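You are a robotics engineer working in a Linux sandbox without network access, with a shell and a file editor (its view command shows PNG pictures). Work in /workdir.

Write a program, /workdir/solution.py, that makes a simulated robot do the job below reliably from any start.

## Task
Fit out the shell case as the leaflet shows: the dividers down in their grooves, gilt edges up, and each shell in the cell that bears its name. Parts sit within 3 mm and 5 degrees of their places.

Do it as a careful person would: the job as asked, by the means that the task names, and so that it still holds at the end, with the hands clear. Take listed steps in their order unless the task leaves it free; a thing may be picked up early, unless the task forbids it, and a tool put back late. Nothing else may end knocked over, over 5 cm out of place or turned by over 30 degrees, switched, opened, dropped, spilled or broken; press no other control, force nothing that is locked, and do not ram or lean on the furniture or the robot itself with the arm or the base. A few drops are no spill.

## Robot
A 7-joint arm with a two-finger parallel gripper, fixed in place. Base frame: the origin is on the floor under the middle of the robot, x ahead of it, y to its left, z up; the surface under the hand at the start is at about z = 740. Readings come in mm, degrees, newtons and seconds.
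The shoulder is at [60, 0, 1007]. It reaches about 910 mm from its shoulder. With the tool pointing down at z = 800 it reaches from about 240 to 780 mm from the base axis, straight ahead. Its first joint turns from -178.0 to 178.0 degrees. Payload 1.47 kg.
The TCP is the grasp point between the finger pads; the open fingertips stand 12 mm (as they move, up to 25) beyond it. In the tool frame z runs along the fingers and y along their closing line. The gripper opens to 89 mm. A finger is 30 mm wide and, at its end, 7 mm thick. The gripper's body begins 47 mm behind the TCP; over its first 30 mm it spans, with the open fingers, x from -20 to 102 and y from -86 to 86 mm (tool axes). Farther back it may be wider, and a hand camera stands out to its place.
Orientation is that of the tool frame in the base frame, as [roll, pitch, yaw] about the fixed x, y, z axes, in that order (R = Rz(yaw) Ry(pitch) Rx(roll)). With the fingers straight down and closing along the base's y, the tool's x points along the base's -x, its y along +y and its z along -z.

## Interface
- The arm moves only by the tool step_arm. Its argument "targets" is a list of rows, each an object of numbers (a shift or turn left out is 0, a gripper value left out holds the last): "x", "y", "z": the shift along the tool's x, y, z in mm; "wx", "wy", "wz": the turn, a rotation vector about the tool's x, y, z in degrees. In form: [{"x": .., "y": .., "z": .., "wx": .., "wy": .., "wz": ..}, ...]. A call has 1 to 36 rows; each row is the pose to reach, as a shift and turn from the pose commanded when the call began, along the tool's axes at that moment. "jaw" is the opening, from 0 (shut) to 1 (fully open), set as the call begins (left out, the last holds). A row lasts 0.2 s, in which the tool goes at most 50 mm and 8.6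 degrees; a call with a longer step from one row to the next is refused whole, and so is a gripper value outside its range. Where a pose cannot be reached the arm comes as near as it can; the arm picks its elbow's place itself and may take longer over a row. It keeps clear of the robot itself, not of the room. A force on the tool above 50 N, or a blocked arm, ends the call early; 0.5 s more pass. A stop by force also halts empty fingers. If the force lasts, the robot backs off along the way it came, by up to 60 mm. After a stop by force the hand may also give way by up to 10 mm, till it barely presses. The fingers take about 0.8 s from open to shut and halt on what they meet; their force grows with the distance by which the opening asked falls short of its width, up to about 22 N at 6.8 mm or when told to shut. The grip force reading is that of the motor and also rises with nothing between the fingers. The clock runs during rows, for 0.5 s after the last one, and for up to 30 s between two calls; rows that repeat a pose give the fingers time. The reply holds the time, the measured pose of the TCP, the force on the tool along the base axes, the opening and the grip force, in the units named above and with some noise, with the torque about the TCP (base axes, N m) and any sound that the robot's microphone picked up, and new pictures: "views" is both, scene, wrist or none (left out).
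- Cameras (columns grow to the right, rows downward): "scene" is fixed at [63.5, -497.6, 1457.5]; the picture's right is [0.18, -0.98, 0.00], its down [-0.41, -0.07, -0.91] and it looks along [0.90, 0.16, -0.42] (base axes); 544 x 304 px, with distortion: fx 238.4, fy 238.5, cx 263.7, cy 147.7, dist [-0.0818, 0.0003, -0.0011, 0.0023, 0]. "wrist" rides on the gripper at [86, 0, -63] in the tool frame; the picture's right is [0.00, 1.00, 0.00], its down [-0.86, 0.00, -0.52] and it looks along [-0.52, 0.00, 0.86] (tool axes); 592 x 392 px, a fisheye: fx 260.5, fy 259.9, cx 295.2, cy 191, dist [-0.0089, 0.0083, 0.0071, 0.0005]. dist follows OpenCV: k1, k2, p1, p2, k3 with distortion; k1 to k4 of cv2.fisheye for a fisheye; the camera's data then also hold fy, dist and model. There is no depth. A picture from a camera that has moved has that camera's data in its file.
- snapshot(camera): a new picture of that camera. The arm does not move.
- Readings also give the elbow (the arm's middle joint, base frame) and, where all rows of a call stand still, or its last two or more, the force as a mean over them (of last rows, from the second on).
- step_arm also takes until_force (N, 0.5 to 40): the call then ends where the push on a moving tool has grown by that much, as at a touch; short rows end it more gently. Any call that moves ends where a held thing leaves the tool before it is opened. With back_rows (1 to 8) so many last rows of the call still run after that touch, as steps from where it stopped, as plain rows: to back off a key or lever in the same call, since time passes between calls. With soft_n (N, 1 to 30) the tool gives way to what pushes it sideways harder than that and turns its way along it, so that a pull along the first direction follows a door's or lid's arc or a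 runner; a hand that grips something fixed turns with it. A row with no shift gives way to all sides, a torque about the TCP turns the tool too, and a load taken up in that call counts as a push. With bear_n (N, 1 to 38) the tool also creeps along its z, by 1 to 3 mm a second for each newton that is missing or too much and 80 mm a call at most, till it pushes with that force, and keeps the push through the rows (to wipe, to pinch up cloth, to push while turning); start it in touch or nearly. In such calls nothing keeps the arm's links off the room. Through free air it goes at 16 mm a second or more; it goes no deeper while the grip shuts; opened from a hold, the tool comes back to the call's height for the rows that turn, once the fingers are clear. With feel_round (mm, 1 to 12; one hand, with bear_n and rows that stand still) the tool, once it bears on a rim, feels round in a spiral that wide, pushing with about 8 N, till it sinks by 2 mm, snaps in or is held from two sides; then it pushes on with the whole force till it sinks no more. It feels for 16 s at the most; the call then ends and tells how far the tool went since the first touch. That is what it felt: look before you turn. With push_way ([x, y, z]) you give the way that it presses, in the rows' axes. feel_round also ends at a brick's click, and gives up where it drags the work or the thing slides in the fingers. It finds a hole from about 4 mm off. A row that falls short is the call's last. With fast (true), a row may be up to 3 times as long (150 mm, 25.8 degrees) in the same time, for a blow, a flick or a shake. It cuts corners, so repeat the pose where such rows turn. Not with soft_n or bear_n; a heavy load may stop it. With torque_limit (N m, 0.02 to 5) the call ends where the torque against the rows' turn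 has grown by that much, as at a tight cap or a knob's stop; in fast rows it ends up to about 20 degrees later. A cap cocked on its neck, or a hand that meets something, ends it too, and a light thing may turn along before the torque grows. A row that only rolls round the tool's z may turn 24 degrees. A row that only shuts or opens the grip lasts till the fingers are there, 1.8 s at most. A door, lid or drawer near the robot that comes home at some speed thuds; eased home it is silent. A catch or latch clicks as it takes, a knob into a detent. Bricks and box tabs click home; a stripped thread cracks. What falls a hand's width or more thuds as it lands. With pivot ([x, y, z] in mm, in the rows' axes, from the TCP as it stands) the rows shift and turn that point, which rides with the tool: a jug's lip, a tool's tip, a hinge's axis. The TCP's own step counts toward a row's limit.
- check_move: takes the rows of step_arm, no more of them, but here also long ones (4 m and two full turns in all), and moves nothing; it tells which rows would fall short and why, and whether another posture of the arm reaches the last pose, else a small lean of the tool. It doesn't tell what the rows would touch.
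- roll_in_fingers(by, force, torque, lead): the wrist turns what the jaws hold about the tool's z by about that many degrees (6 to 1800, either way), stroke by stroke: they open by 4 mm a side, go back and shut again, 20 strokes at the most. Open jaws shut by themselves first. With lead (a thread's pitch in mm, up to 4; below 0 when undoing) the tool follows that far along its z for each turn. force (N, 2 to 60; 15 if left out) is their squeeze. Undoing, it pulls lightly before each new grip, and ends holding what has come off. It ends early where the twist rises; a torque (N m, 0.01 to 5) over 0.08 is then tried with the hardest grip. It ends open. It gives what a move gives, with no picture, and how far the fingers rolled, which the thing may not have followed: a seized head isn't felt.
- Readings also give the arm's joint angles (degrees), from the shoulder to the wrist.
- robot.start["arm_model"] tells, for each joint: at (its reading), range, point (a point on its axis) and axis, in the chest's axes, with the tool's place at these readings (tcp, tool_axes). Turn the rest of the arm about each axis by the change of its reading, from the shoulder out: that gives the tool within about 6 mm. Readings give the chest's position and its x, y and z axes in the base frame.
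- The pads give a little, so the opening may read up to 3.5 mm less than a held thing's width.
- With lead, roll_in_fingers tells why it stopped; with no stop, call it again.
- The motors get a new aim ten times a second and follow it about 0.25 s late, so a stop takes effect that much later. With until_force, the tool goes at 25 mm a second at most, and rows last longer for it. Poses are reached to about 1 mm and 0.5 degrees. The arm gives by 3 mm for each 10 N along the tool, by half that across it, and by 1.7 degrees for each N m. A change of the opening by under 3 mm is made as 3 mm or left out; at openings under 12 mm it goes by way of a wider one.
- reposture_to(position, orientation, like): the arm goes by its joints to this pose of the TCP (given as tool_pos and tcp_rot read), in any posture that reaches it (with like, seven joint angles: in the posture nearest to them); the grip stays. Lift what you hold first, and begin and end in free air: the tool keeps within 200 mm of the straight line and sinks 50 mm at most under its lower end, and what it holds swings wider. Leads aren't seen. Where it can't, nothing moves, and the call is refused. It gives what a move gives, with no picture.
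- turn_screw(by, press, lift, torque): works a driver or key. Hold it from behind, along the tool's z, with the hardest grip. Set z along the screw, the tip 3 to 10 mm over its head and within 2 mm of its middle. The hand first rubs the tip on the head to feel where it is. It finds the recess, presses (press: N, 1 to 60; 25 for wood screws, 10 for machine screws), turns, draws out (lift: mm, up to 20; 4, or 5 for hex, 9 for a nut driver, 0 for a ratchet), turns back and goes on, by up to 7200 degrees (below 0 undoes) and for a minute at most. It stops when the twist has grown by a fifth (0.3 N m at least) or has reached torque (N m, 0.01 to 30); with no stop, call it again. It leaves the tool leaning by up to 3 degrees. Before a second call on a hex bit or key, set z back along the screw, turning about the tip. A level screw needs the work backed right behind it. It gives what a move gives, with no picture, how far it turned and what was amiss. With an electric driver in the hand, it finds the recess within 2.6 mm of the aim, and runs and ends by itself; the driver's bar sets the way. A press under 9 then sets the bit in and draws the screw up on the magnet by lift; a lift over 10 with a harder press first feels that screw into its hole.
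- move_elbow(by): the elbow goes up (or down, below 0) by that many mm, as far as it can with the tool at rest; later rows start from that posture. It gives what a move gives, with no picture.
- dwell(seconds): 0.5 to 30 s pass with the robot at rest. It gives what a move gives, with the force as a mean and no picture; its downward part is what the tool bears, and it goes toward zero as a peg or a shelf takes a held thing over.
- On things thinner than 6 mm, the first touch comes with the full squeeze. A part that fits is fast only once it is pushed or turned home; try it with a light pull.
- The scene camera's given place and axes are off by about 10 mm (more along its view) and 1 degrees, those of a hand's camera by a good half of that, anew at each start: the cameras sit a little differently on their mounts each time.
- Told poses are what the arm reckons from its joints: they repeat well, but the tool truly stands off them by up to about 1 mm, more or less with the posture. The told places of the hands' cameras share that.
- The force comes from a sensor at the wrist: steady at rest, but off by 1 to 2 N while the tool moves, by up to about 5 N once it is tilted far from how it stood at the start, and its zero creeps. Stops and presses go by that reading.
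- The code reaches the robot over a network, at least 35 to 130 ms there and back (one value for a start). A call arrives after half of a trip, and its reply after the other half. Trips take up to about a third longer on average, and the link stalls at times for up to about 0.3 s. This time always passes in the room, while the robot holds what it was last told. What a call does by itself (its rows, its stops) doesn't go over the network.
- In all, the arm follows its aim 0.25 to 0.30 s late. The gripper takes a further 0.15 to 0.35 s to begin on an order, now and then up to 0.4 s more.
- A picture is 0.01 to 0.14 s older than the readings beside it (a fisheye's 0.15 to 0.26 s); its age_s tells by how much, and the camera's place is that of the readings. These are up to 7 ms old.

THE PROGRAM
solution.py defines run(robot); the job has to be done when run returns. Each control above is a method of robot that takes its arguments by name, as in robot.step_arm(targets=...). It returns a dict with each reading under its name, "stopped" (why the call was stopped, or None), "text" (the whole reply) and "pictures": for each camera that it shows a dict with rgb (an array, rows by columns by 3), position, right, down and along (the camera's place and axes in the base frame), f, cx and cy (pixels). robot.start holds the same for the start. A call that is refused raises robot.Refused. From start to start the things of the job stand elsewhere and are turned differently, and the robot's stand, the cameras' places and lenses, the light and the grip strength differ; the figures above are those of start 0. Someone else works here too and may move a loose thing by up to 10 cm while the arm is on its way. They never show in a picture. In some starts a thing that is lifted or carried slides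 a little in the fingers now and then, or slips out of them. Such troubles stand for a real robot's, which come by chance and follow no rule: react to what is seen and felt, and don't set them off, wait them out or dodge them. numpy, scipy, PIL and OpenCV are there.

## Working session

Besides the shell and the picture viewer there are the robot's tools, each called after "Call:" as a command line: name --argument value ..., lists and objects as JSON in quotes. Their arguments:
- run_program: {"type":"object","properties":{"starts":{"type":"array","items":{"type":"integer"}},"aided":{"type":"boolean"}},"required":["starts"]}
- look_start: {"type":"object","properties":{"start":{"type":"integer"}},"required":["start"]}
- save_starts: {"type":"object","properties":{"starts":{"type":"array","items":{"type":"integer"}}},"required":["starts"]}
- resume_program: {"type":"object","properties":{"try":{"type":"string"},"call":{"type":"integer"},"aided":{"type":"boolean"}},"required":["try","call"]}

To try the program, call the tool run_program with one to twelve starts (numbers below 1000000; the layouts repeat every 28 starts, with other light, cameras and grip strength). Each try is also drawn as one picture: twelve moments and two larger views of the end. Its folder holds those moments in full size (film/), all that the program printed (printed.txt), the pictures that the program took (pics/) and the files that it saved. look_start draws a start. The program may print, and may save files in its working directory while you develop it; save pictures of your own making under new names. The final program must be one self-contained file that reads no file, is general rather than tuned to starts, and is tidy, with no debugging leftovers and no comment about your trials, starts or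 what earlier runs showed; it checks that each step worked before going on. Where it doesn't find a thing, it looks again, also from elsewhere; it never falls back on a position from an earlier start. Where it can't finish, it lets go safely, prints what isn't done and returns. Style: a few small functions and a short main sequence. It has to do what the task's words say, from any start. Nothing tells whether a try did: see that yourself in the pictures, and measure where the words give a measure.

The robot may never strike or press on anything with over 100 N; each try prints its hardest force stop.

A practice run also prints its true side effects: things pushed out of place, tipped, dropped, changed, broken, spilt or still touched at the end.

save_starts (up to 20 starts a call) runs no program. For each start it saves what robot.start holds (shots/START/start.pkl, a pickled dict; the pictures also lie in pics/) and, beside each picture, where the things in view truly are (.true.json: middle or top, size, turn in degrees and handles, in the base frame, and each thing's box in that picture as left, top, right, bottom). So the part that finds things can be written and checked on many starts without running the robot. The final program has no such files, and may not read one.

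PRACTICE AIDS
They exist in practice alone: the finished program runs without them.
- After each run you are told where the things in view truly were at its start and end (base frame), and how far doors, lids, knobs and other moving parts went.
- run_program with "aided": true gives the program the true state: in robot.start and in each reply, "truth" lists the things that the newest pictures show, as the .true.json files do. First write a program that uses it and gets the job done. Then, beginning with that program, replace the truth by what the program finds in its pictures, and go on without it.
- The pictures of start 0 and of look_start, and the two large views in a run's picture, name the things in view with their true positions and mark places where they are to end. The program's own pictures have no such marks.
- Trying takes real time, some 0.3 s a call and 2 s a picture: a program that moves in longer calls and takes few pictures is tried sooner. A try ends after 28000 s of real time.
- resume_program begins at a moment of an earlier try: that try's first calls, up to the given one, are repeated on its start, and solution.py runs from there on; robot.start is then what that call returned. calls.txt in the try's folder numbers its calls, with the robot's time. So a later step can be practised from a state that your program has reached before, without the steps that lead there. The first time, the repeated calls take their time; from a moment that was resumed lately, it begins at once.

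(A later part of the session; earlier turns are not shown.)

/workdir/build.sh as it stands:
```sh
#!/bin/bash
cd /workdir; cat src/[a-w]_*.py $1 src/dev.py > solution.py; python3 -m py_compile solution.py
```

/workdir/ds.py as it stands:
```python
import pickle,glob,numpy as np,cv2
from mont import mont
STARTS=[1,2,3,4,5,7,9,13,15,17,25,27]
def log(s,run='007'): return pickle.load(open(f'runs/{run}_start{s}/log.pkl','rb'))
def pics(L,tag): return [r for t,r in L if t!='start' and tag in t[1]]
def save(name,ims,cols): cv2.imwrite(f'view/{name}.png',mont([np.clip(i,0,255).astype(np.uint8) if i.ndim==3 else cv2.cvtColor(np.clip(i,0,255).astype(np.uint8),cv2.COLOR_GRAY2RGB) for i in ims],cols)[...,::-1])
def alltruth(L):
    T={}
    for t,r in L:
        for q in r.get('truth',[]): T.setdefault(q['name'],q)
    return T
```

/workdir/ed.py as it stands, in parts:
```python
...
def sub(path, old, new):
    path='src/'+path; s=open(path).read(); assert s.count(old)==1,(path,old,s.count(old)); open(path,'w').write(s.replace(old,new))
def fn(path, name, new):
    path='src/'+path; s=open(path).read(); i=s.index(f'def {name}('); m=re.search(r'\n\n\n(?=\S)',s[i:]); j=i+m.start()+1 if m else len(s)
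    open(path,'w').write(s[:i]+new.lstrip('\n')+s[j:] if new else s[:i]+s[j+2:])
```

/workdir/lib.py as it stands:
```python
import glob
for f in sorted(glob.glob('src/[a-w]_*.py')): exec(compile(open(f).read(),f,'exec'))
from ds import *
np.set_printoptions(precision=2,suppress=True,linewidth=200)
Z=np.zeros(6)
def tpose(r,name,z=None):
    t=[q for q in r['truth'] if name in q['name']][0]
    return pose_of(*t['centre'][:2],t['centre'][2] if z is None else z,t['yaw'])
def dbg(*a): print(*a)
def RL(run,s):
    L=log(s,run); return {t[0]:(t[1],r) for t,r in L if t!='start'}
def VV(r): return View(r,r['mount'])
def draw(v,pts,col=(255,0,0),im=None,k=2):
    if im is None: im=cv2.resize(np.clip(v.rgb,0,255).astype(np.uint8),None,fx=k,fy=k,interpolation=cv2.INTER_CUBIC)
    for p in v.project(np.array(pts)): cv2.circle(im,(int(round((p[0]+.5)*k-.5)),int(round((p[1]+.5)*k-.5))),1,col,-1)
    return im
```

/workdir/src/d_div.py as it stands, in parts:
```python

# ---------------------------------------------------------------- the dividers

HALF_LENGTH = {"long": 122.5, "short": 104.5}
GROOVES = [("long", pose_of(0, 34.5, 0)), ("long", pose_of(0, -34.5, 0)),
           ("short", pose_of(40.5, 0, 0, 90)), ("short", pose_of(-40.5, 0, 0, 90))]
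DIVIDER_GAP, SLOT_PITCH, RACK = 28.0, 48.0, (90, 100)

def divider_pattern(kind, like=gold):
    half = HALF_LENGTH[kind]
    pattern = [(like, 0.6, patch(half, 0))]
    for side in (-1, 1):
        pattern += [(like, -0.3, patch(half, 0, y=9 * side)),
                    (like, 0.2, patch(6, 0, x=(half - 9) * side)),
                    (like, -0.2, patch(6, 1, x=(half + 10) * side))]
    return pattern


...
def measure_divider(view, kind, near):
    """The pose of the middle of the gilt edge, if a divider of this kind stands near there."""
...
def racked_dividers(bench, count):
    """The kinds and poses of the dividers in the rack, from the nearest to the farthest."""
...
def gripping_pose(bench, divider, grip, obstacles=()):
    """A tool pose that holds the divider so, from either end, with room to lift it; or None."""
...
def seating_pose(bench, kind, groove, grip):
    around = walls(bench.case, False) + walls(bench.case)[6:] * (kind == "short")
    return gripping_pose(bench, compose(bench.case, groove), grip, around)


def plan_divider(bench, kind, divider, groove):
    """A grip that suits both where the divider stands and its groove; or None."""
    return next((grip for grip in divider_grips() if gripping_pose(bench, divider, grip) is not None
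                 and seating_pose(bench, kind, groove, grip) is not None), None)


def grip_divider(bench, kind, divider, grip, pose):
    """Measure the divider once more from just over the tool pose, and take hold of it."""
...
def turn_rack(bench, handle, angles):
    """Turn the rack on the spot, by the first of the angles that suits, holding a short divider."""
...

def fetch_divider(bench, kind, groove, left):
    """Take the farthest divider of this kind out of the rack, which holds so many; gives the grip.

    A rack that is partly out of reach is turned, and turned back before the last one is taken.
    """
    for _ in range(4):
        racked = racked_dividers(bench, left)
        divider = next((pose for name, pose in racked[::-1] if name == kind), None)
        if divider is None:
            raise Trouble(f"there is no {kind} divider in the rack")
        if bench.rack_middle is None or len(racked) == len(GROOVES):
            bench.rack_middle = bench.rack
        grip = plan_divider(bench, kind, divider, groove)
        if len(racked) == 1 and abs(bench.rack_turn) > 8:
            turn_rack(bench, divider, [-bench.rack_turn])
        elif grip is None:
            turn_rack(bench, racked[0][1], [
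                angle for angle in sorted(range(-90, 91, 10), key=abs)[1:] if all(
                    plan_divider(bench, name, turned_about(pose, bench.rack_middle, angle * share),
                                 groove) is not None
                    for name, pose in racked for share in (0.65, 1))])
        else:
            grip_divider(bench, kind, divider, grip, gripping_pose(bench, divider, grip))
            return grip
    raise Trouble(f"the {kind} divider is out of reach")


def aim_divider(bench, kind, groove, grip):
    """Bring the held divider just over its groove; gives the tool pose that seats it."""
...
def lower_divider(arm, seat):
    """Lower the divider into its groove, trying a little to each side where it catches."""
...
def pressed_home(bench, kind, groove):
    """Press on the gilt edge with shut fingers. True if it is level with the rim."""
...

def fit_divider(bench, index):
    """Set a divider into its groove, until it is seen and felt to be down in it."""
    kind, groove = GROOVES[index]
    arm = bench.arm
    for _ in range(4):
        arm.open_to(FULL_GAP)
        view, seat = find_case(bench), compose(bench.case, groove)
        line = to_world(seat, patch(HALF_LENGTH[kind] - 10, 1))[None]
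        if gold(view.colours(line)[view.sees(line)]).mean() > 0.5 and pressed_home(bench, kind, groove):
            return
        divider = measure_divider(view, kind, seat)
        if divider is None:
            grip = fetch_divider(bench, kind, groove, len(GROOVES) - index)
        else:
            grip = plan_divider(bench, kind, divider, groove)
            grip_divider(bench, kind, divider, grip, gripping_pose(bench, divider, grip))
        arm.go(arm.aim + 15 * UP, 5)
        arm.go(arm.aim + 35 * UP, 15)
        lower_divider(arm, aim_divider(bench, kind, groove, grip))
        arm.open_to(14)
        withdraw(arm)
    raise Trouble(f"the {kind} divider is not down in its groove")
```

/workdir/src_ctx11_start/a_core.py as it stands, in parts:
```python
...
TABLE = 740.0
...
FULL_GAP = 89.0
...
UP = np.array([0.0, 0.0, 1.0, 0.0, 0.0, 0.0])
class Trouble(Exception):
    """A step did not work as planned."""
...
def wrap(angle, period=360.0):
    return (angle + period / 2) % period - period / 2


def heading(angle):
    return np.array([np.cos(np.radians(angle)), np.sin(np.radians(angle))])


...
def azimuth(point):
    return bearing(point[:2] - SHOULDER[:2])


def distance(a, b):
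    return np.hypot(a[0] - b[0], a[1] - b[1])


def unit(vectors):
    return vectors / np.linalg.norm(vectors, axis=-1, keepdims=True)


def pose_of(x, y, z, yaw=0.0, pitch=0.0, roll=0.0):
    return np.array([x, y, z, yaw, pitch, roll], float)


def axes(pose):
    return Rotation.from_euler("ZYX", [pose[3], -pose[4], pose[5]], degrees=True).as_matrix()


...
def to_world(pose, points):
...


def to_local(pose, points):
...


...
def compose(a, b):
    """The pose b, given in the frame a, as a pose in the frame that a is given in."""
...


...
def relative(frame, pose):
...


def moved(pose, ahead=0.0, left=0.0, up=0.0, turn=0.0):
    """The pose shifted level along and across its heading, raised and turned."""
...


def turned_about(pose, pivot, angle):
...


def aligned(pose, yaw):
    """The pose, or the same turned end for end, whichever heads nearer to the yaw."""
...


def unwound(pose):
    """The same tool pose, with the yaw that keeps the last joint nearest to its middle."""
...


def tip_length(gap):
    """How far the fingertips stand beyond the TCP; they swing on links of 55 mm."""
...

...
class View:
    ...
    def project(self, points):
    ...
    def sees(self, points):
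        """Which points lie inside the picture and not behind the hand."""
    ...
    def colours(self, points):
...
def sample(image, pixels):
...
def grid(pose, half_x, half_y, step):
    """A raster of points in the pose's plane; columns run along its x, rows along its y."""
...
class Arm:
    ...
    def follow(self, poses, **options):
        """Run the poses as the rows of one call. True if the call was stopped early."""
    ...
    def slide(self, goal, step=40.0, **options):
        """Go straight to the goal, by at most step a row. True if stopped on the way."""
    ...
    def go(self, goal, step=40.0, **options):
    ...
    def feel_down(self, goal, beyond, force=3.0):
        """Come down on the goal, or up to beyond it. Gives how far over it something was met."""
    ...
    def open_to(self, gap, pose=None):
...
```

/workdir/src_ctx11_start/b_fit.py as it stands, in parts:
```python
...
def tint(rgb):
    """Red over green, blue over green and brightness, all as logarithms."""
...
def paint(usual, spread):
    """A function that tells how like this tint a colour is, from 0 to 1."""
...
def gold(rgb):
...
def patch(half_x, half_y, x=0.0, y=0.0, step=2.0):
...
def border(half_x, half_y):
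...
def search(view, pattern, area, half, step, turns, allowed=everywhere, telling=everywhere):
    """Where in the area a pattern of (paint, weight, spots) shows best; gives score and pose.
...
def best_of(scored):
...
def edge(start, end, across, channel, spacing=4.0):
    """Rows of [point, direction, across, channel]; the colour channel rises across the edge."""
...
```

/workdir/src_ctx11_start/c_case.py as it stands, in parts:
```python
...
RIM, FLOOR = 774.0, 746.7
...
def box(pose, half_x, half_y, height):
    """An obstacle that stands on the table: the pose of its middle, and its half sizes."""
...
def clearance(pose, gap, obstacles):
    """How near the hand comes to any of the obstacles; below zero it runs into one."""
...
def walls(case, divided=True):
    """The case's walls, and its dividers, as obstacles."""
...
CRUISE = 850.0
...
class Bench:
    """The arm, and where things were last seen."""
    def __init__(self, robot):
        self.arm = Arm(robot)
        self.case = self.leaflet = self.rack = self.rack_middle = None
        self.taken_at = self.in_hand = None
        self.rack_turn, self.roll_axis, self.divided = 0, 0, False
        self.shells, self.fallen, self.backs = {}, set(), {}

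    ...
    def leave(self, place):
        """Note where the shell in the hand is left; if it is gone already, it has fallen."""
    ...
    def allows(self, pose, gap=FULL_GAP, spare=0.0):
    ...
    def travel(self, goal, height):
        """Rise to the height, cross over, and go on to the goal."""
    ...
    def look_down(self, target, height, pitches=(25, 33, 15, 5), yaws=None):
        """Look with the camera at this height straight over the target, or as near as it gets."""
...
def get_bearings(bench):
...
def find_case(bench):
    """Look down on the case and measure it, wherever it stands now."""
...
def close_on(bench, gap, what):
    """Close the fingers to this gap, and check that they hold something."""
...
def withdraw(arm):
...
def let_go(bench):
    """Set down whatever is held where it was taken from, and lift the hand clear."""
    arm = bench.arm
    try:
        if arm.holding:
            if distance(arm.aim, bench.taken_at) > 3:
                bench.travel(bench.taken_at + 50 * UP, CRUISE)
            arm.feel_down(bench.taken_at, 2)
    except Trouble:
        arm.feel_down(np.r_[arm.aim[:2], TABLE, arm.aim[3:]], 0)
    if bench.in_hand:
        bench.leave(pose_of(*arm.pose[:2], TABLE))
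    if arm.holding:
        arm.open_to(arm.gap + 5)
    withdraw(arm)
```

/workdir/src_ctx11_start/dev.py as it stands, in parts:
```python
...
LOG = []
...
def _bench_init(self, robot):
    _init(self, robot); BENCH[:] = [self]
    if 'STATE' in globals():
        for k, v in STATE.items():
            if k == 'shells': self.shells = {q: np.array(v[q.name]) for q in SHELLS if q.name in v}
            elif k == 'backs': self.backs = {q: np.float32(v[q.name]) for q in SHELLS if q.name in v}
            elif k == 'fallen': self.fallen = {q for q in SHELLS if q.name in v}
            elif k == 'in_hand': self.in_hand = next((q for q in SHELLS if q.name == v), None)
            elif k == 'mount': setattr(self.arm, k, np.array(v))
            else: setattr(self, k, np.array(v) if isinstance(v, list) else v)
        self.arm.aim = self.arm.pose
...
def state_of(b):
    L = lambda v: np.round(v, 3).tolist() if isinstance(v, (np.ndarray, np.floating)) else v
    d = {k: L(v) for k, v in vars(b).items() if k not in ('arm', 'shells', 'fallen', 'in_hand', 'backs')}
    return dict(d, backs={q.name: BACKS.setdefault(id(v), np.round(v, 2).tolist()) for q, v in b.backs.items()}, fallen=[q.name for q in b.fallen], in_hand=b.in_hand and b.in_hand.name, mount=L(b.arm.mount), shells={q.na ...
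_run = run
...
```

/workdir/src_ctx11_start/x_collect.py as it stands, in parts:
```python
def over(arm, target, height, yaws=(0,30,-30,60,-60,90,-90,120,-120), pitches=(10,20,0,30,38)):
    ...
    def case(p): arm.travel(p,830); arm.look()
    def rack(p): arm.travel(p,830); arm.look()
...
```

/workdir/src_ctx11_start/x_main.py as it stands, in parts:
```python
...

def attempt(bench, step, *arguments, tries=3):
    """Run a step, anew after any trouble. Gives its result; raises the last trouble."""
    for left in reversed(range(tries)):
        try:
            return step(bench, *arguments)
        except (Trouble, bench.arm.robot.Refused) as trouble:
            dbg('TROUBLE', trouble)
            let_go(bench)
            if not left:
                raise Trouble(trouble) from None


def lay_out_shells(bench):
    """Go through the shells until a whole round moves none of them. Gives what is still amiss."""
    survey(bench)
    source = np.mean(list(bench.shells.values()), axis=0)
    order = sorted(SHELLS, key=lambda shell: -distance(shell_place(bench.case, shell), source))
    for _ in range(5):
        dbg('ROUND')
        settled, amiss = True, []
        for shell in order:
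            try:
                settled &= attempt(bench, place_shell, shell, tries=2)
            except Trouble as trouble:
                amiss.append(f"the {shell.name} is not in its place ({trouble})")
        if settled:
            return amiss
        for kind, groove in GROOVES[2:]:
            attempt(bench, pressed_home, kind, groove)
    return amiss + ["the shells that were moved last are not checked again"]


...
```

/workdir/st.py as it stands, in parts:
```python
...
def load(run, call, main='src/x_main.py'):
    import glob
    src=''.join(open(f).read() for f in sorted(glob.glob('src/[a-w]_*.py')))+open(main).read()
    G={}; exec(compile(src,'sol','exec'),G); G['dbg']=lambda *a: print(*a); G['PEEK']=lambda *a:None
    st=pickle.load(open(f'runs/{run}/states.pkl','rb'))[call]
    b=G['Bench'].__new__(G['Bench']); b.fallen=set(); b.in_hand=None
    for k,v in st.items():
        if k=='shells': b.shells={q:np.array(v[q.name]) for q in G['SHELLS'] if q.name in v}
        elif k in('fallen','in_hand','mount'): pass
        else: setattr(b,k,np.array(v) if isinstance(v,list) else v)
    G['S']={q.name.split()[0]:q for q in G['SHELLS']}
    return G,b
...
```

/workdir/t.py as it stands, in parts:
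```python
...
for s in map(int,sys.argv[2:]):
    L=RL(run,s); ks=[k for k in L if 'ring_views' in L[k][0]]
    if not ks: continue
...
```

View /workdir/view/a.png

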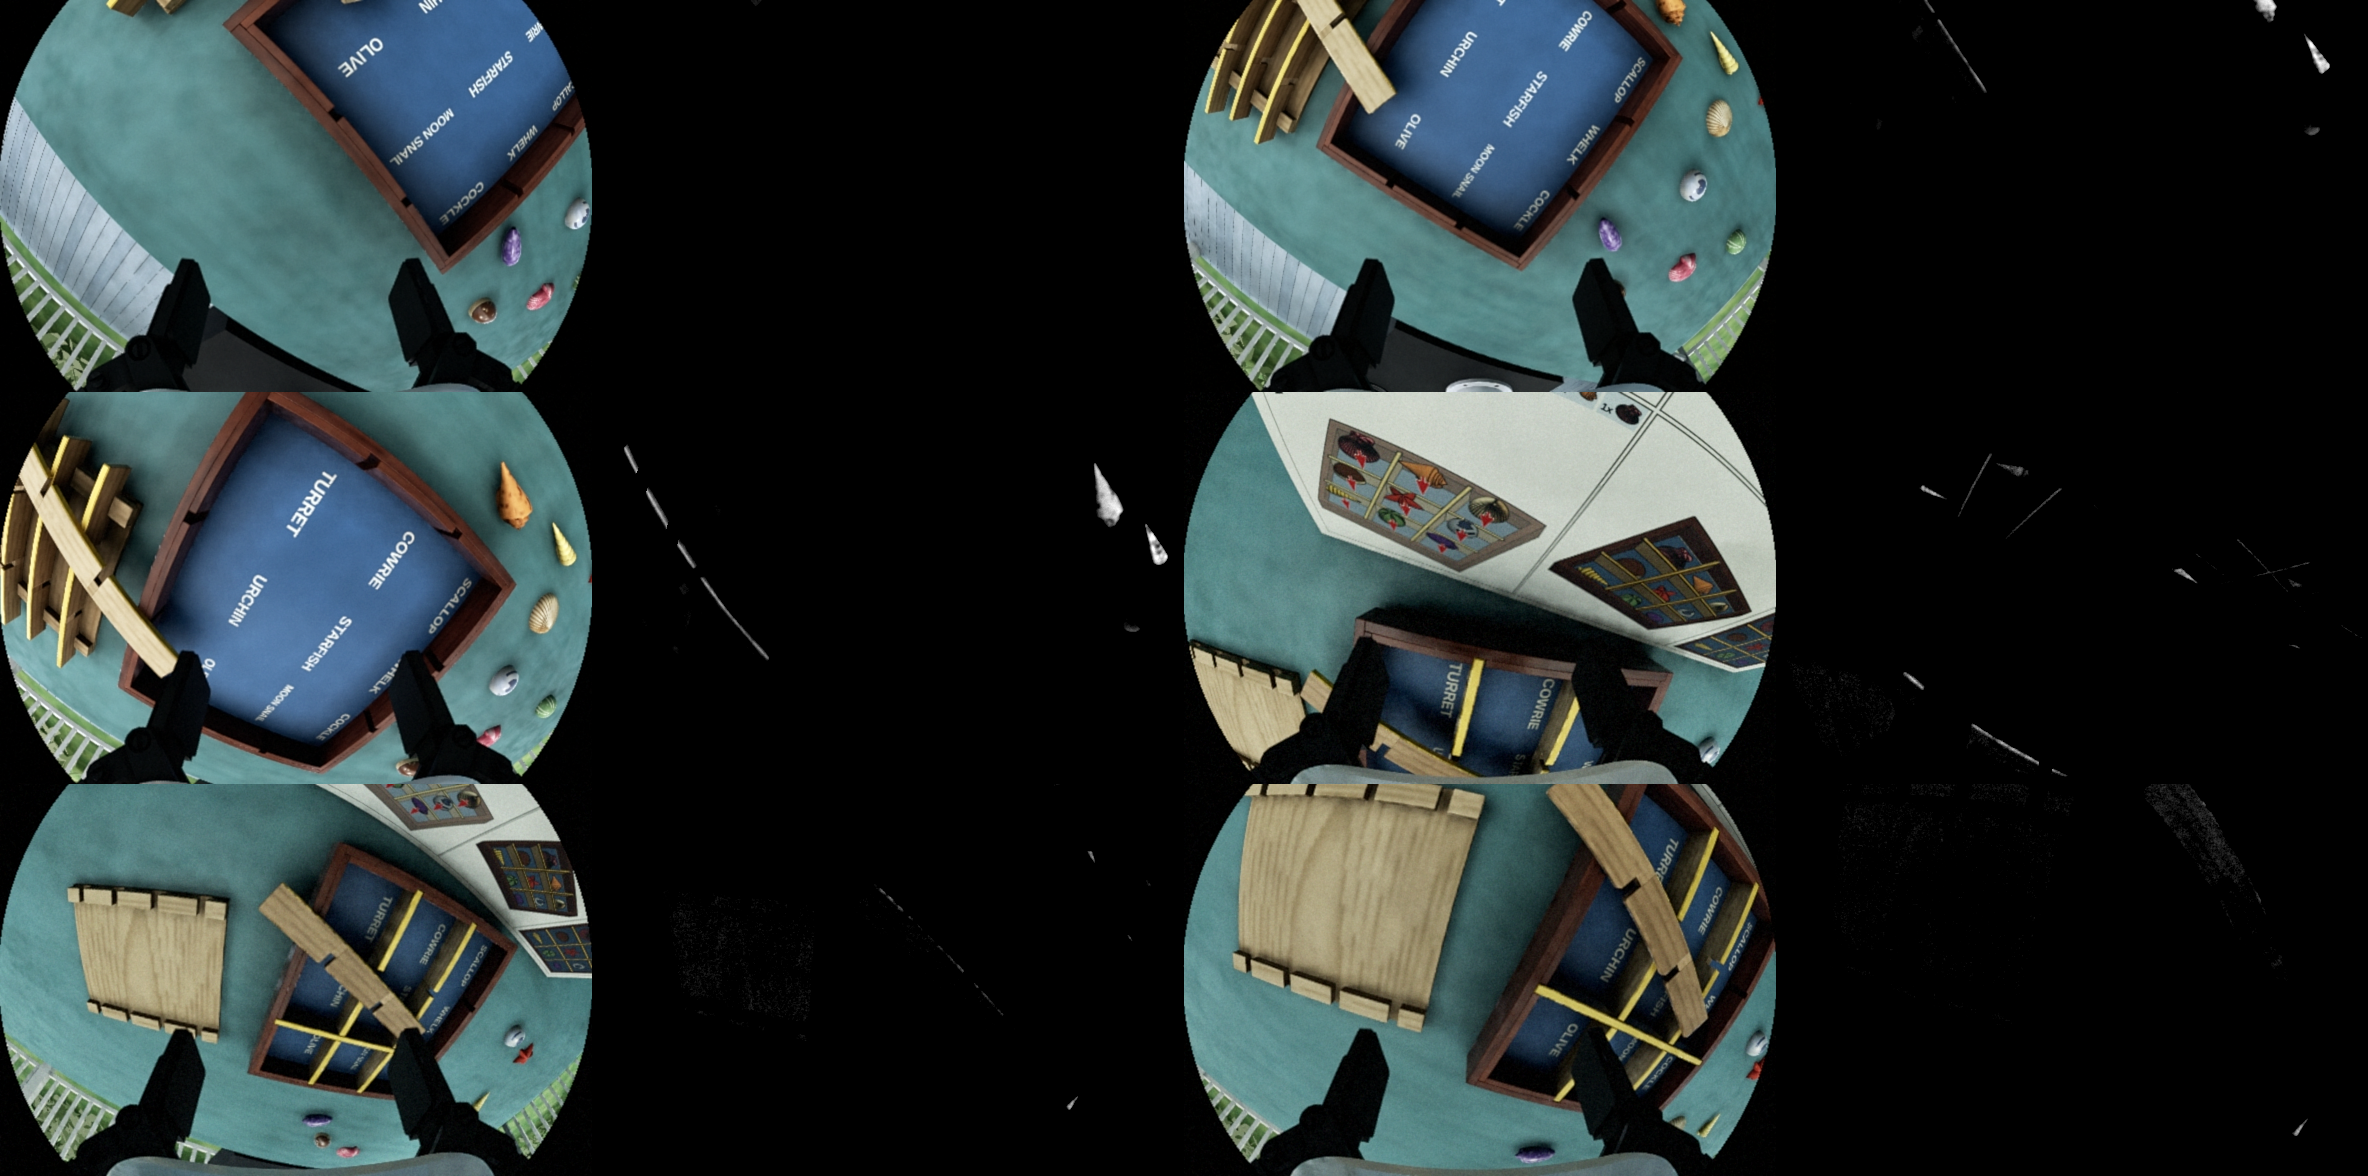

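```bash
cd /workdir && cat > t2.py <<'E'
from lib import *
for s in (2,3,5,8,9,10,11):
    L=RL('042',s); ks=[k for k in L if 'ring_views' in L[k][0]]
    kind,known,place=eval([l for l in open(f'runs/042_start{s}/dbg.txt') if 'KNOWN' in l][0].split('KNOWN')[1])
    T=[q for k in ks for q in L[k][1]['truth'] if kind+' divider' in q['name'] and all(distance(q['centre'],p)>6 for _,p in known)][-1]
    out=[]
    for k in ks:
        v=VV(L[k][1])
        if T['tilt']>45: pts=to_world(pose_of(*T['centre'],T['yaw'])+3*UP,patch(90,9))[None]
        else:
            P=pose_of(*T['centre'],T['yaw']); e=to_local(P,v.position)
            if abs(e[1])<60: continue
            pts=to_world(P+pose_of(0,0,0,0,0,90),patch(90,8))[None]+np.sign(e[1])*3*axes(P)[:,1]
        out.append(tint(v.colours(pts))[v.sees(pts)])
    t=np.concatenate(out); print(s,T['tilt'],np.percentile(t,[10,50,90],axis=0).T.tolist().__repr__() and np.percentile(t,[10,50,90],axis=0).T.round(2).tolist())
v=VV(RL('042',5)[max(RL('042',5))][1])
E
python t2.py
```

```text
2 90 [[0.1, 0.13, 0.19], [-0.36, -0.28, -0.24], [4.7, 4.9, 5.03]]
3 90 [[0.13, 0.16, 0.2], [-0.35, -0.31, -0.25], [4.8, 4.98, 5.14]]
5 90 [[0.04, 0.06, 0.08], [-0.24, -0.19, -0.15], [5.13, 5.3, 5.39]]
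8 90 [[0.06, 0.08, 0.1], [-0.26, -0.21, -0.17], [5.1, 5.29, 5.4]]
9 90 [[0.11, 0.14, 0.2], [-0.35, -0.27, -0.23], [4.71, 4.98, 5.15]]
10 0 [[0.13, 0.2, 0.27], [-0.5, -0.36, -0.27], [3.85, 4.32, 4.59]]
11 90 [[0.08, 0.12, 0.19], [-0.36, -0.3, -0.24], [4.74, 4.96, 5.12]]
```

```bash
cd /workdir && python - <<'E'
from ed import *
sub('d_div.py','''def divider_pattern(kind, like=gold):
    half = HALF_LENGTH[kind]
    pattern = [(like, 0.6, patch(half, 0))]
    for side in (-1, 1):
        pattern += [(like, -0.3, patch(half, 0, y=9 * side)),
                    (like, 0.2, patch(6, 0, x=(half - 9) * side)),
                    (like, -0.2, patch(6, 1, x=(half + 10) * side))]''','''def divider_pattern(kind, like=gold, flank=9):
    half = HALF_LENGTH[kind]
    pattern = [(like, 0.6, patch(half, 0))]
    for side in (-1, 1):
        pattern += [(like, -0.3, patch(half, 0, y=flank * side)),
                    (like, 0.2, patch(6, 0, x=(half - 9) * side)),
                    (like, -0.2, patch(6, 1, x=(half + 10) * side))]''')
E
cat > src/d_stray.py <<'E'


# ---------------------------------------------------------------- a divider that has slipped out

STAGE = pose_of(-45, 0, 0, 90)
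WOOD = paint((0.14, -0.29, 4.8), (0.12, 0.14, 1.0))


def rack_boxes(middle):
    return [box(middle, 83, 95, 6)] + [box(moved(middle, x), 8, 95, 15) for x in (-75, 75)]


def hidden_by(view, boxes):
    """Which pixels show these boxes."""
    mask = np.zeros(view.rgb.shape[:2], np.uint8)
    for pose, half in boxes:
        for z in np.linspace(-half[2], half[2], 8):
            ring = border(*half[:2]).reshape(-1, 3) + [0, 0, z]
            for point in view.project(to_world(pose, patch(*half[:2], step=3) + [0, 0, z])):
                cv2.circle(mask, np.int32(point + 0.5), 5, 1, -1)
    return mask > 0


class Overlay:
    """Several views laid over each other, showing pale wood and gilt that are not accounted for."""

    def __init__(self, views, rack, dividers):
        self.views, self.images = views, []
        for view in views:
            clear = ~hidden_by(view, dividers) & (view.rgb.max(axis=-1) > 35)
            off_rack, gilt = clear & ~hidden_by(view, rack), gold(view.rgb) * clear
            body = np.maximum(np.minimum(1.5 * WOOD(view.rgb), 1), gilt) * off_rack
            self.images.append(np.float32(np.dstack(
                [np.maximum(body, gilt), body - 0.5 * off_rack, 2 * gilt + body - 0.5 * off_rack - 0.3 * clear])))

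    def colours(self, points):
        return np.mean([sample(image[..., 0], view.project(points))
                        for view, image in zip(self.views, self.images)], axis=0)

    def sees(self, points):
        return True

    def settle(self, kind, pose):
        """The pose of a divider's middle, near this one, that explains most; with its score."""
        half = HALF_LENGTH[kind]
        x, across = np.meshgrid(np.linspace(-half, half, 99), np.linspace(-0.9, 0.9, 7))
        faces = [(np.dstack([x, 3 * side + 0 * x, 14 * across]), [0, 28 * side, 0], 1) for side in (-1, 1)]
        faces += [(np.dstack([x, 3 * across, 14 * side + 0 * x]), [0, 0, 6 * side], 1 + (side > 0)) for side in (-1, 1)]

        def placed(change):
            return compose(pose, change * [3, 1, 1, 0.5, 0.5, 5])

        def loss(change):
            place, score = placed(change), 0
            frame = axes(place)
            for view, image in zip(self.views, self.images):
                sight = unit((view.position - place[:3]) @ frame * [0, 1, 1])
                for points, normal, channel in faces:
                    if sight @ normal > 0:
                        pixels = view.project(points @ frame.T + place[:3])
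                        score += sight @ normal * sample(image, pixels)[..., channel].mean()
            return -score / len(self.views)

        best = optimize.minimize(loss, np.zeros(6), method="BFGS", options={"eps": 0.3, "maxiter": 25})
        return -best.fun, placed(best.x)


def ring_views(bench, place):
    views = [bench.look_down(place, 270)]
    for way in azimuth(place) + np.arange(-150, 151, 60):
        spot = moved(pose_of(*place[:2], 0, way), 140)
        views.append(bench.look_down(spot, 240, (5, 15, 25, 33), [way, azimuth(place)]))
    return views
E
cat > t.py <<'E'
from lib import *
import sys,time,pickle
run=sys.argv[1]
for s in map(int,sys.argv[2:]):
    L=RL(run,s); ks=[k for k in L if 'ring_views' in L[k][0]]
    if not ks: continue
    kind,known,place=eval([l for l in open(f'runs/{run}_start{s}/dbg.txt') if 'KNOWN' in l][0].split('KNOWN')[1])
    known=[(k,np.array(p)) for k,p in known]; place=np.array(place)
    T=[q for k in ks for q in L[k][1]['truth'] if kind+' divider' in q['name'] and all(distance(q['centre'],p)>6 for _,p in known)][-1]
    R=[q for k in L for q in L[k][1]['truth'] if 'block' in q['name']][-1]
    t0=time.time()
    g=Overlay([VV(L[k][1]) for k in ks],rack_boxes(pose_of(*R['centre'],R['yaw'])),[box(p,HALF_LENGTH[k],3,RIM-TABLE) for k,p in known])
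    found=[search(g,divider_pattern(kind,np.float32,24),pose_of(*place[:2],z),(130,130),3,range(0,180,2)) for z in range(745,800,10)]
    t1=time.time()
    found.sort(key=lambda f:-f[0])
    res=[g.settle(kind,pose+pose_of(0,0,0,0,0,roll)) for _,pose in found[:1] for roll in (-90,-30,30,90)]
    sc,p=best_of(res); c=p[:3]
    print(s,kind,'true',T['centre'],T['yaw'],T['tilt'],'| search',round(found[0][0],2),found[0][1][:4],'| fit',round(sc,3),'err',to_local(pose_of(*T['centre'],T['yaw']),c),round(wrap(p[3]-T['yaw'],180),1),p[4:],np.round([r[0] for r in res],2),round(t1-t0,1),round(time.time()-t1,1))
E
python t.py 042 0 1 2 3 5 7 8 9 10 11
```

```text
0 long true [475.0, 251.0, 766.0] 79.0 88 | search 0.62 [472.7 253.7 755.   84. ] | fit 8.088 err [ 0.49 -1.2  -1.53] -0.4 [  7.47 -81.21] [8.09 7.17 7.8  7.85] 2.0 2.8
1 long true [576.0, 413.0, 758.0] 4.0 90 | search 0.26 [577.  417.4 755.    4. ] | fit 1.084 err [ 0.46 -1.03 -4.4 ] 0.8 [ 0.   67.15] [0.94 1.06 1.08 1.  ] 1.9 3.1
2 short true [679.0, 282.0, 777.0] 75.0 90 | search 0.36 [680.  276.2 775.   80. ] | fit 4.071 err [-0.76  1.52 -2.55] 0.7 [-1.28 76.09] [3.97 4.05 2.5  4.07] 1.5 3.6
3 short true [519.0, 250.0, 743.0] -2.0 90 | search 0.82 [518.8 248.8 745.  174. ] | fit 9.66 err [ 0.39 -0.59 -0.88] 0.3 [-0.18 82.55] [9.08 8.83 9.66 9.35] 1.4 3.0
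5 long true [478.0, 455.0, 777.0] 67.0 90 | search 0.33 [487.4 452.3 775.   66. ] | fit 2.254 err [ 4.42  1.05 -0.22] -0.4 [-0.07 84.97] [1.91 0.3  2.25 1.77] 1.9 3.4
7 short true [575.0, 148.0, 750.0] 4.0 128 | search 0.44 [576.1 151.8 755.    6. ] | fit 0.741 err [-1.22  5.19  3.57] 3.1 [  3.05 127.19] [ 0.42  0.18 -0.09  0.74] 1.4 2.1
8 long true [482.0, 535.0, 777.0] 34.0 90 | search 0.36 [484.5 525.5 775.   34. ] | fit 2.777 err [-0.66 -0.08 -1.77] -0.6 [-0.59 73.89] [2.11 0.58 2.72 2.78] 1.8 2.5
9 short true [541.0, 344.0, 777.0] -6.0 90 | search 0.57 [539.9 342.3 775.  172. ] | fit 6.444 err [-0.22  0.74 -0.37] 0.4 [ -0.05 -82.06] [6.44 6.41 4.16 5.94] 1.3 2.4
10 short true [458.0, 461.0, 769.0] -6.0 0 | search 0.44 [454.7 463.2 775.  174. ] | fit 5.004 err [ 3.68  1.76 -1.6 ] -0.1 [ 0.12 -2.93] [-0.56  4.69  5.    0.43] 1.3 2.5
11 short true [540.0, 202.0, 777.0] -2.0 90 | search 0.54 [536.6 202.5 775.  176. ] | fit 5.805 err [ 0.25  0.48 -0.42] 0.1 [ -0.38 -82.92] [5.8  3.62 5.17 5.17] 1.4 3.4
```

```bash
cd /workdir && cat > t2.py <<'E'
from lib import *
import json,glob
class B(Bench):
    def __init__(s): pass
for s in range(28):
    ds=glob.glob(f'runs/*_start{s}/states.pkl')+glob.glob(f'runs/*_start{s+308}/states.pkl')+glob.glob(f'runs/*_start{s+280}/states.pkl')
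    st=[v for d in ds for v in pickle.load(open(d,'rb')).values() if v.get('case') and v.get('leaflet')]
    if not st: print(s,'none'); continue
    b=B(); b.case=np.array(st[-1]['case']); b.leaflet=np.array(st[-1]['leaflet'])
    out=[]
    for turn in (0,180):
        stage=moved(aligned(compose(b.case,pose_of(-62,0,0,90)),azimuth(b.case)),turn=turn)
        for side in (1,-1):
            ok=''
            for pitch in (0,15,30):
                hinge=moved(stage,left=14*side)+pose_of(0,0,2,0,0,45*side)
                tool=unwound(compose(compose(hinge,pose_of(0,0,0,0,pitch)),(3+tip_length(52))*UP))
                ok+='Y' if all(b.allows(compose(tool,u*UP),52) for u in (0,45)) else '-'
            out.append(ok)
    print(s,b.case[[0,1,3]].round(),round(wrap(stage[3]+180-azimuth(b.case))),out, round(clearance(unwound(compose(hinge,(3+tip_length(52))*UP)),52,walls(b.case)[:4]+walls(b.case)[5:]),1))
E
python t2.py
```

```text
0 [447. 205.  93.] -25 ['YYY', 'YYY', 'YYY', '--Y'] 4.2
1 [568. 158. 173.] 65 ['---', '---', '---', '---'] 4.2
2 [625. 143. 190.] 86 ['---', '---', '---', '---'] 4.2
3 [389.  75.  94.] -9 ['YYY', 'YYY', '-YY', 'YYY'] 4.2
4 [594. 304. 268.] -31 ['YY-', '--Y', '---', '---'] 12.6
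5 [494. 273. 180.] 58 ['--Y', 'Y--', '---', '---'] 4.2
6 [595. 209. 271.] -20 ['YY-', '-YY', '---', '---'] 12.6
7 [605.  -1. 270.] 0 ['YYY', 'YYY', 'YY-', '-Y-'] 12.6
8 [428. 341. 270.] -42 ['Y--', '-YY', '---', '---'] 12.6
9 [542. 297. 263.] -39 ['YY-', '--Y', '---', '---'] 12.6
10 [554. 250. 270.] -27 ['YY-', '-YY', '---', '---'] 12.6
11 [551. 139. 271.] -15 ['YYY', 'YYY', 'YY-', '--Y'] 12.6
12 [515. 120. 259.] -26 ['YY-', 'YYY', 'YY-', '---'] 12.6
13 [462. 261. 180.] 57 ['-YY', 'Y--', '---', '---'] 4.2
14 [545. 154. 266.] -22 ['YY-', 'YYY', 'Y--', '---'] 12.6
15 [566.  -1. 276.] 6 ['YYY', 'YYY', 'YYY', '-YY'] 12.6
16 [604. 150. 270.] -16 ['YYY', 'YYY', 'Y--', '---'] 12.6
17 [556. 145. 271.] -15 ['YYY', 'YYY', 'Y--', '--Y'] 12.6
18 [548. 256. 268.] -30 ['YY-', '-YY', '---', '---'] 12.6
19 [553. 200. 270.] -22 ['YY-', 'YYY', 'Y--', '---'] 12.6
20 [574. 300. 263.] -37 ['YY-', '--Y', '---', '---'] 12.6
21 [547. 321. 175.] 51 ['---', 'Y--', '---', '---'] 4.2
22 [473.  49. 185.] 88 ['YYY', '---', '---', 'YYY'] 4.2
23 [608. 140. 272.] -13 ['YYY', 'YYY', 'Y--', '---'] 12.6
24 [602. 221.   2.] 70 ['--Y', '---', '---', '---'] 12.6
25 [508. 200. 271.] -23 ['YY-', 'YYY', 'Y--', '---'] 12.6
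26 [558. 245.  90.] -26 ['YYY', 'YYY', 'YY-', '--Y'] 4.2
27 [627.   5. 271.] 1 ['YYY', 'YYY', 'YY-', '-Y-'] 12.6
```

```bash
cd /workdir && cat > src/d_stray.py <<'E'


# ---------------------------------------------------------------- a divider that has slipped out

STAND = pose_of(-62, 0, 28, 90)
WOOD = paint((0.14, -0.29, 4.8), (0.12, 0.14, 1.0))


def hidden_by(view, boxes):
    """Which pixels show these boxes."""
    mask = np.zeros(view.rgb.shape[:2], np.uint8)
    for (pose, half), part in itertools.product(boxes, np.linspace(-1, 1, 7)):
        for pixel in view.project(grid(pose + part * half[2] * UP, *half[:2], 3)).reshape(-1, 2):
            cv2.circle(mask, np.int32(pixel + 0.5), 4, 1, -1)
    return mask > 0


class Overlay:
    """Several views laid over each other, with the pale wood and gilt that are not accounted for.

    Each image holds where these show, and what speaks for a wooden face and for a gilt one.
    """

    def __init__(self, views, rack, dividers):
        self.views, self.images = views, []
        for view in views:
            clear = ~hidden_by(view, dividers) & (view.rgb.max(axis=-1) > 35)
            gilt, bare = gold(view.rgb) * clear, clear & ~hidden_by(view, rack)
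            body = np.maximum(np.minimum(1.5 * WOOD(view.rgb), 1) * bare, gilt)
            wooden = (body - 0.5) * bare
            self.images.append(np.float32(np.dstack([body, wooden, wooden + 3 * gilt - 0.5 * clear])))

    def colours(self, points):
        return np.mean([sample(image[..., 0], view.project(points))
                        for view, image in zip(self.views, self.images)], axis=0)

    def sees(self, points):
        return True

    def settle(self, kind, pose):
        """The pose of a divider's middle, near this one, that explains most; with its score."""
        x, across = np.meshgrid(np.linspace(-1, 1, 99) * HALF_LENGTH[kind], np.linspace(-0.9, 0.9, 7))
        faces = []
        for side in (-1, 1):
            faces += [(np.dstack([x, 3 * side + 0 * x, 14 * across]), [0, 28 * side, 0], 1),
                      (np.dstack([x, 3 * across, 14 * side + 0 * x]), [0, 0, 6 * side], 1 + (side > 0))]

        def placed(change):
            return compose(pose, change * [3, 1, 1, 0.5, 0.5, 5])

        def loss(change):
            place, score = placed(change), 0
            frame = axes(place)
            for view, image in zip(self.views, self.images):
                sight = unit((view.position - place[:3]) @ frame * [0, 1, 1])
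                for points, normal, channel in (face for face in faces if sight @ face[1] > 0):
                    pixels = view.project(points @ frame.T + place[:3])
                    score += sight @ normal * sample(image, pixels)[..., channel].mean()
            return -score / len(self.views)

        best = optimize.minimize(loss, np.zeros(6), method="BFGS", jac="3-point",
                                 options={"finite_diff_rel_step": None, "eps": 0.3, "maxiter": 25}) if 0 else \
            optimize.minimize(loss, np.zeros(6), method="BFGS", options={"maxiter": 20},
                              jac=lambda c: [loss(c + step / 2) - loss(c - step / 2) for step in np.eye(6)])
        return -best.fun, placed(best.x)


def ring_views(bench, place):
    views = [bench.look_down(place, 270)]
    for way in azimuth(place) + np.arange(-150, 151, 60):
        spot = moved(pose_of(*place[:2], 0, way), 140)
        views.append(bench.look_down(spot, 240, (5, 15, 25, 33), [way, azimuth(place)]))
    return views


def locate_divider(bench, kind):
    """The pose of the middle of the divider that left the hand, however it lies."""
    bench.arm.open_to(FULL_GAP)
    pattern = divider_pattern(kind, np.float32, 24)
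    for place in (bench.left_at, bench.rack_middle, bench.case):
        overlay = Overlay(ring_views(bench, place), rack_boxes(bench.rack_middle), bench.standing)
        score, rough = best_of(search(overlay, pattern, pose_of(*place[:2], z), (170, 170), 3,
                                      range(0, 180, 2)) for z in range(745, 800, 10))
        if score > 0.2:
            score, body = best_of(overlay.settle(kind, rough + pose_of(0, 0, 0, 0, 0, roll))
                                  for roll in range(-150, 180, 60))
            dbg('  stray', round(score, 2), body); TRUE_DIV(bench, kind, body)
            if score > 0.3:
                return body
    raise Trouble(f"the {kind} divider is not to be seen")


def cross_grips(bench, body):
    """Ways to grip the divider across from above, however it is rolled: cost, gap, tool pose."""
    around = walls(bench.case, False) + bench.standing + rack_boxes(bench.rack_middle)[1:]
    width = np.abs(heading(body[5])) @ [6, 28]
    for along, pitch, room in itertools.product(range(-75, 76, 15), (0, 15, 30), (16, 7)):
        spot = to_world(body, [along, 0, 0])
        low = max(spot[2] - 7, TABLE) + 15 * heading(pitch)[1]
        tips = aligned(pose_of(*spot[:2], low, body[3], pitch), azimuth(spot))
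        tool = unwound(compose(tips, tip_length(width + room) * UP))
        if all(bench.allows(tool + up * UP, width + room) for up in (0, 60)):
            cramped = 2 - min(clearance(tool, width + room, around), 2)
            yield abs(along) + pitch - 2 * room + 30 * cramped, width + room, tool


def pinch_pose(bench, body):
    """For a divider that lies flat and raised: its hinge, and a grip on it that leans halfway over.

    One finger is then under the gilt edge. None if there is no such grip.
    """
    side = np.sign(body[5])
    around = walls(bench.case, False) + bench.standing + rack_boxes(bench.rack_middle)
    hinge = moved(np.r_[body[:4], 0, 45 * side], 0, 14 * side, -1)
    for along, pitch, turn in itertools.product((0, 30, -30, 60, -60), (0, 15, 30), (0, 180)):
        tips = pose_of(along, 0, 3 + 15 * heading(pitch)[1], turn, pitch)
        tool = unwound(compose(hinge, compose(tips, tip_length(52) * UP)))
        way = [compose(tool, up * UP) for up in (0, 15, 45)]
        if all(bench.allows(pose, 52) and clearance(pose, 52, around) > 3 for pose in way):
            return hinge, tool
    return None


def resting_poses(bench, kind, roll):
    """Poses in which a divider lies flat across the case, well supported, and can be pinched."""
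    props = walls(bench.case, False) + bench.standing
    for turn, x, y in itertools.product((0, 15, -15, 30, -30), range(-75, 76, 25), range(-50, 51, 25)):
        body = pose_of(*moved(bench.case, x, y)[:2], RIM + 3, azimuth(bench.case) + turn)
        points = grid(body, HALF_LENGTH[kind] - 12, 24, 3)
        borne = np.any([np.all(np.abs(to_local(pose, points)[..., :2]) < half[:2], axis=-1)
                        for pose, half in props], axis=0)
        if borne[:, :20].any(axis=1).all() and borne[:, -20:].any(axis=1).all():
            if pinch_pose(bench, body + pose_of(0, 0, 0, 0, 0, roll)):
                yield body


def put_down_divider(bench, tool):
    arm = bench.arm
    if tool is None:
        raise Trouble("there is no place to put the divider down")
    arm.go(arm.aim + 15 * UP, 5)
    bench.travel(tool + 25 * UP, RIM + 70)
    height = arm.feel_down(tool, 10, 4)
    dbg('  put down', round(height, 1), arm.gap, arm.force)
    bench.left_at = arm.pose
    arm.open_to(arm.gap + 10)
    arm.go(arm.aim + 35 * UP, 10)


def stand_divider(bench, body, topple=False):
    """Stand the held divider, which has this pose, across the case; or let it fall flat there."""
    bench.stood = compose(bench.case, STAND)
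    grip = relative(compose(body, 14 * UP), bench.arm.aim)
    put_down_divider(bench, gripping_pose(bench, bench.stood + pose_of(0, 0, 0, 0, 0, 30 * topple), grip))


def raise_divider(bench, hinge, tool):
    """Tip the flat divider up into the closing fingers, and stand it across the case."""
    arm = bench.arm
    arm.open_to(52)
    bench.travel(compose(tool, 45 * UP), RIM + 100)
    arm.go(tool, 3, until_force=5)
    arm.open_to(16)
    arm.go(tool + 8 * UP, 2)
    close_on(bench, 0, "the divider")
    dbg('  pinched', arm.gap, arm.force)
    stand_divider(bench, compose(hinge, 14 * UP))


def carry_divider(bench, kind, body, gap, tool):
    """Grip the divider across and lay it on the case, flat or on edge as the fingers turn it."""
    arm = bench.arm
    arm.open_to(gap)
    bench.travel(tool + 40 * UP, CRUISE)
    height = arm.feel_down(tool, 0)
    if height > 1:
        arm.slide(arm.aim + 0.7 * UP)
    close_on(bench, 0, "the divider")
    dbg('  across', round(height, 1), gap, arm.gap, arm.force)
    level = compose(body * [1, 1, 1, 1, 1, 0], pose_of(0, 0, 0, body[3] - aligned(body, tool[3])[3]))
    if arm.gap < 15:
        stand_divider(bench, level, abs(body[5]) > 90)
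    else:
        roll = 90 * np.sign(body[5] * heading(level[3] - body[3])[0])
        tools = (unwound(compose(rest, relative(level, arm.aim))) for rest in resting_poses(bench, kind, roll))
        put_down_divider(bench, next((pose for pose in tools if bench.allows(pose) and bench.allows(pose + 50 * UP)), None))


def regain_divider(bench, kind):
    """Get the divider that left the hand to stand upright again; gives the pose of its gilt edge."""
    for step in range(5):
        bench.arm.open_to(FULL_GAP)
        divider = measure_divider(bench.look_down(bench.stood, 240), kind, bench.stood)
        if divider is not None:
            return divider
        body = locate_divider(bench, kind)
        flat = abs(abs(body[5]) - 90) < 25 and abs(body[4]) < 2.5 and abs(body[2] - RIM - 3) < 5
        pinch = flat and pinch_pose(bench, np.r_[body[:2], RIM + 3, body[3:]])
        ways = sorted(cross_grips(bench, body), key=lambda way: way[0])
        if pinch:
            raise_divider(bench, *pinch)
        elif ways:
            carry_divider(bench, kind, body, *ways[0][1:])
    raise Trouble(f"the {kind} divider cannot be stood up again")


def fit_divider(bench, index):
    """Set a divider into its groove, until it is seen and felt to be down in it."""
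    kind, groove = GROOVES[index]
    arm = bench.arm
    for _ in range(4):
        arm.open_to(FULL_GAP)
        view, seat = find_case(bench), compose(bench.case, groove)
        line = to_world(seat, patch(HALF_LENGTH[kind] - 10, 1))[None]
        if gold(view.colours(line)[view.sees(line)]).mean() > 0.5 and pressed_home(bench, kind, groove):
            bench.stood = None
            return
        if bench.stood is None:
            divider, others = pick_divider(bench, kind, groove, len(GROOVES) - index)
            others += [(name, compose(bench.case, pose)) for name, pose in GROOVES[:index]]
            bench.standing = [box(pose, HALF_LENGTH[name], 3, RIM - TABLE) for name, pose in others]
        else:
            divider = regain_divider(bench, kind)
        grip = plan_divider(bench, kind, divider, groove)
        if grip is None:
            raise Trouble(f"the {kind} divider is out of reach")
        grip_divider(bench, kind, divider, grip, gripping_pose(bench, divider, grip))
        bench.stood = divider
        arm.go(arm.aim + 15 * UP, 5)
        arm.go(arm.aim + 35 * UP, 15)
        DROP(bench, kind, groove, grip)
        lower_divider(arm, aim_divider(bench, kind, groove, grip))
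        bench.left_at = arm.pose
        arm.open_to(14)
        withdraw(arm)
    raise Trouble(f"the {kind} divider is not down in its groove")
E
python - <<'E'
from ed import *
import re
s=open('src/d_stray.py').read()
i=s.index('        best = optimize.minimize(loss, np.zeros(6), method="BFGS", jac="3-point"'); j=s.index('        return -best.fun')
s=s[:i]+'''        best = optimize.minimize(loss, np.zeros(6), options={"maxiter": 20}, jac=lambda change: [
            loss(change + step / 2) - loss(change - step / 2) for step in np.eye(6)])
'''+s[j:]
open('src/d_stray.py','w').write(s)
s=open('src/d_div.py').read(); s=s[:s.index('\n\ndef fit_divider')]; open('src/d_div.py','w').write(s)
fn('d_div.py','fetch_divider','''
def pick_divider(bench, kind, groove, left):
    """The farthest divider of this kind in the rack, which holds so many; and the others there.

    A rack that is partly out of reach is turned, and turned back before the last one is taken.
    """
    for _ in range(4):
        racked = racked_dividers(bench, left)
        divider = next((pose for name, pose in racked[::-1] if name == kind), None)
        if divider is None:
            raise Trouble(f"there is no {kind} divider in the rack")
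        if bench.rack_middle is None or len(racked) == left:
            outward = aligned(moved(bench.rack, turn=90), azimuth(bench.rack))
            middle = moved(outward, (len(GROOVES) - left) * SLOT_PITCH / 2)
            bench.rack_middle = pose_of(*middle[:2], RIM, bench.rack[3])
        if len(racked) == 1 and abs(bench.rack_turn) > 8:
            turn_rack(bench, divider, [-bench.rack_turn])
        elif plan_divider(bench, kind, divider, groove) is None:
            turn_rack(bench, racked[0][1], [
                angle for angle in sorted(range(-90, 91, 10), key=abs)[1:] if all(
                    plan_divider(bench, name, turned_about(pose, bench.rack_middle, angle * share),
                                 groove) is not None
                    for name, pose in racked for share in (0.65, 1))])
        else:
            return divider, [item for item in racked if item[1] is not divider]
    raise Trouble(f"the {kind} divider is out of reach")
''')
E
grep -n "rack_middle\|RACK" src/[a-w]_*.py src/x_main.py | cut -c1-150
```

```text
src/c_case.py:123:        self.case = self.leaflet = self.rack = self.rack_middle = None
src/d_div.py:8:DIVIDER_GAP, SLOT_PITCH, RACK = 28.0, 48.0, (90, 100)
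src/d_div.py:130:    side = np.sign(to_local(handle, bench.rack_middle[:3])[1])
src/d_div.py:158:        if bench.rack_middle is None or len(racked) == left:
src/d_div.py:161:            bench.rack_middle = pose_of(*middle[:2], RIM, bench.rack[3])
src/d_div.py:167:                    plan_divider(bench, name, turned_about(pose, bench.rack_middle, angle * share),
src/d_stray.py:78:    for place in (bench.left_at, bench.rack_middle, bench.case):
src/d_stray.py:79:        overlay = Overlay(ring_views(bench, place), rack_boxes(bench.rack_middle), bench.standing)
src/d_stray.py:93:    around = walls(bench.case, False) + bench.standing + rack_boxes(bench.rack_middle)[1:]
src/d_stray.py:111:    around = walls(bench.case, False) + bench.standing + rack_boxes(bench.rack_middle)
src/e_shellsee.py:178:    solid &= (np.abs(to_local(bench.rack_middle, points)[..., :2]) > RACK).any(axis=-1)
src/f_shellmove.py:56:    return walls(bench.case) + others + [box(bench.rack_middle, *RACK, 15)]
```

```bash
cd /workdir && python - <<'E'
from ed import *
sub('d_div.py','''        if bench.rack_middle is None or len(racked) == left:
            outward = aligned(moved(bench.rack, turn=90), azimuth(bench.rack))
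            middle = moved(outward, (len(GROOVES) - left) * SLOT_PITCH / 2)
            bench.rack_middle = pose_of(*middle[:2], RIM, bench.rack[3])
''','''        middle = bench.rack if left == len(GROOVES) else bench.rack_middle
        aside = to_local(divider, middle[:3])[1]
        bench.rack_middle = moved(divider, left=aside - wrap(aside - SLOT_PITCH / 2, SLOT_PITCH))
''')
sub('d_stray.py','''def hidden_by(''','''def rack_boxes(middle):
    """The rack's plate and its two rails."""
    return [box(middle, 83, 95, 6)] + [box(moved(middle, x), 8, 95, 15) for x in (-75, 75)]


def hidden_by(''')
sub('c_case.py','''        self.taken_at = self.in_hand = None
''','''        self.taken_at = self.left_at = self.in_hand = None
        self.stood, self.standing = None, []
''')
sub('c_case.py','''    if bench.in_hand:
        bench.leave(pose_of(*arm.pose[:2], TABLE))
''','''    bench.left_at = arm.pose
    if bench.in_hand:
        bench.leave(pose_of(*arm.pose[:2], TABLE))
''')
sub('dev.py','''KNOWN={''','''def DROP(*a): pass
def TRUE_DIV(bench, kind, body):
    T = [q for _, r in LOG[-7:] for q in r.get('truth') or [] if kind + ' divider' in q['name']]
    if T:
        t = min(T, key=lambda q: np.linalg.norm(body[:3] - q['centre']) + abs(wrap(body[3] - q['yaw'], 180)))
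        dbg('   true', t['centre'], t['yaw'], t['tilt'], t['foot_top_z'], 'err', to_local(pose_of(*t['centre'], t['yaw']), body[:3]), round(wrap(body[3] - t['yaw'], 180), 1))
KNOWN={''')
sub('dev.py','''            elif k == 'mount':''','''            elif k == 'standing': self.standing = [(np.array(p), np.array(h)) for p, h in v]
            elif k == 'mount':''')
sub('dev.py',"""'in_hand', 'backs')}
    return dict(d, ""","""'in_hand', 'backs', 'standing')}
    return dict(d, standing=[(L(p), L(h)) for p, h in b.standing], """)
s=open('st.py').read().replace("        elif k in('fallen'","        elif k=='standing': b.standing=[(np.array(p),np.array(h)) for p,h in v]\n        elif k in('fallen'"); open('st.py','w').write(s)
s=open('src/dev.py').read().replace("def DROP(*a): pass","DROP = globals().get('DROP', lambda *a: None)"); open('src/dev.py','w').write(s)
E
python - <<'E'
s=open('/workdir/src/x_main.py').read()
att=s[s.index('def attempt'):s.index('def lay_out_shells')]
open('/workdir/src/x_dropdiv.py','w').write('\n\n'+att+'''
DROPPED = set()
def DROP(bench, kind, groove, grip):
    key = tuple(groove)
    if key in DROPPED: return
    DROPPED.add(key); arm = bench.arm
    rng = np.random.default_rng(int(abs(bench.case[0] * 100)) + len(DROPPED))
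    goal = seating_pose(bench, kind, groove, grip) + 45 * UP
    part = rng.uniform(0, 1)
    start = arm.aim.copy()
    way = goal - start; step = 30 / np.linalg.norm(way[:3]); step = min(step, 7 / (np.abs(way[3:]).sum() + 1))
    bench.travel(start + max(part - step, 0) * way, 0)
    arm.follow([start + min(max(part - step, 0) + k * step, 1) * way for k in (1, 2, 3)], jaw=0.25)
    dbg('DROPPED', kind, round(part, 2))
    raise Trouble('dropped')
def run(robot):
    bench = Bench(robot); arm = bench.arm
    get_bearings(bench)
    try:
        for index in range(4): attempt(bench, fit_divider, index, tries=4); dbg('SEATED', index)
    except Trouble as e: print('FAILED', e)
''')
E
./build.sh src/x_dropdiv.py
```

```text
(no output)
```

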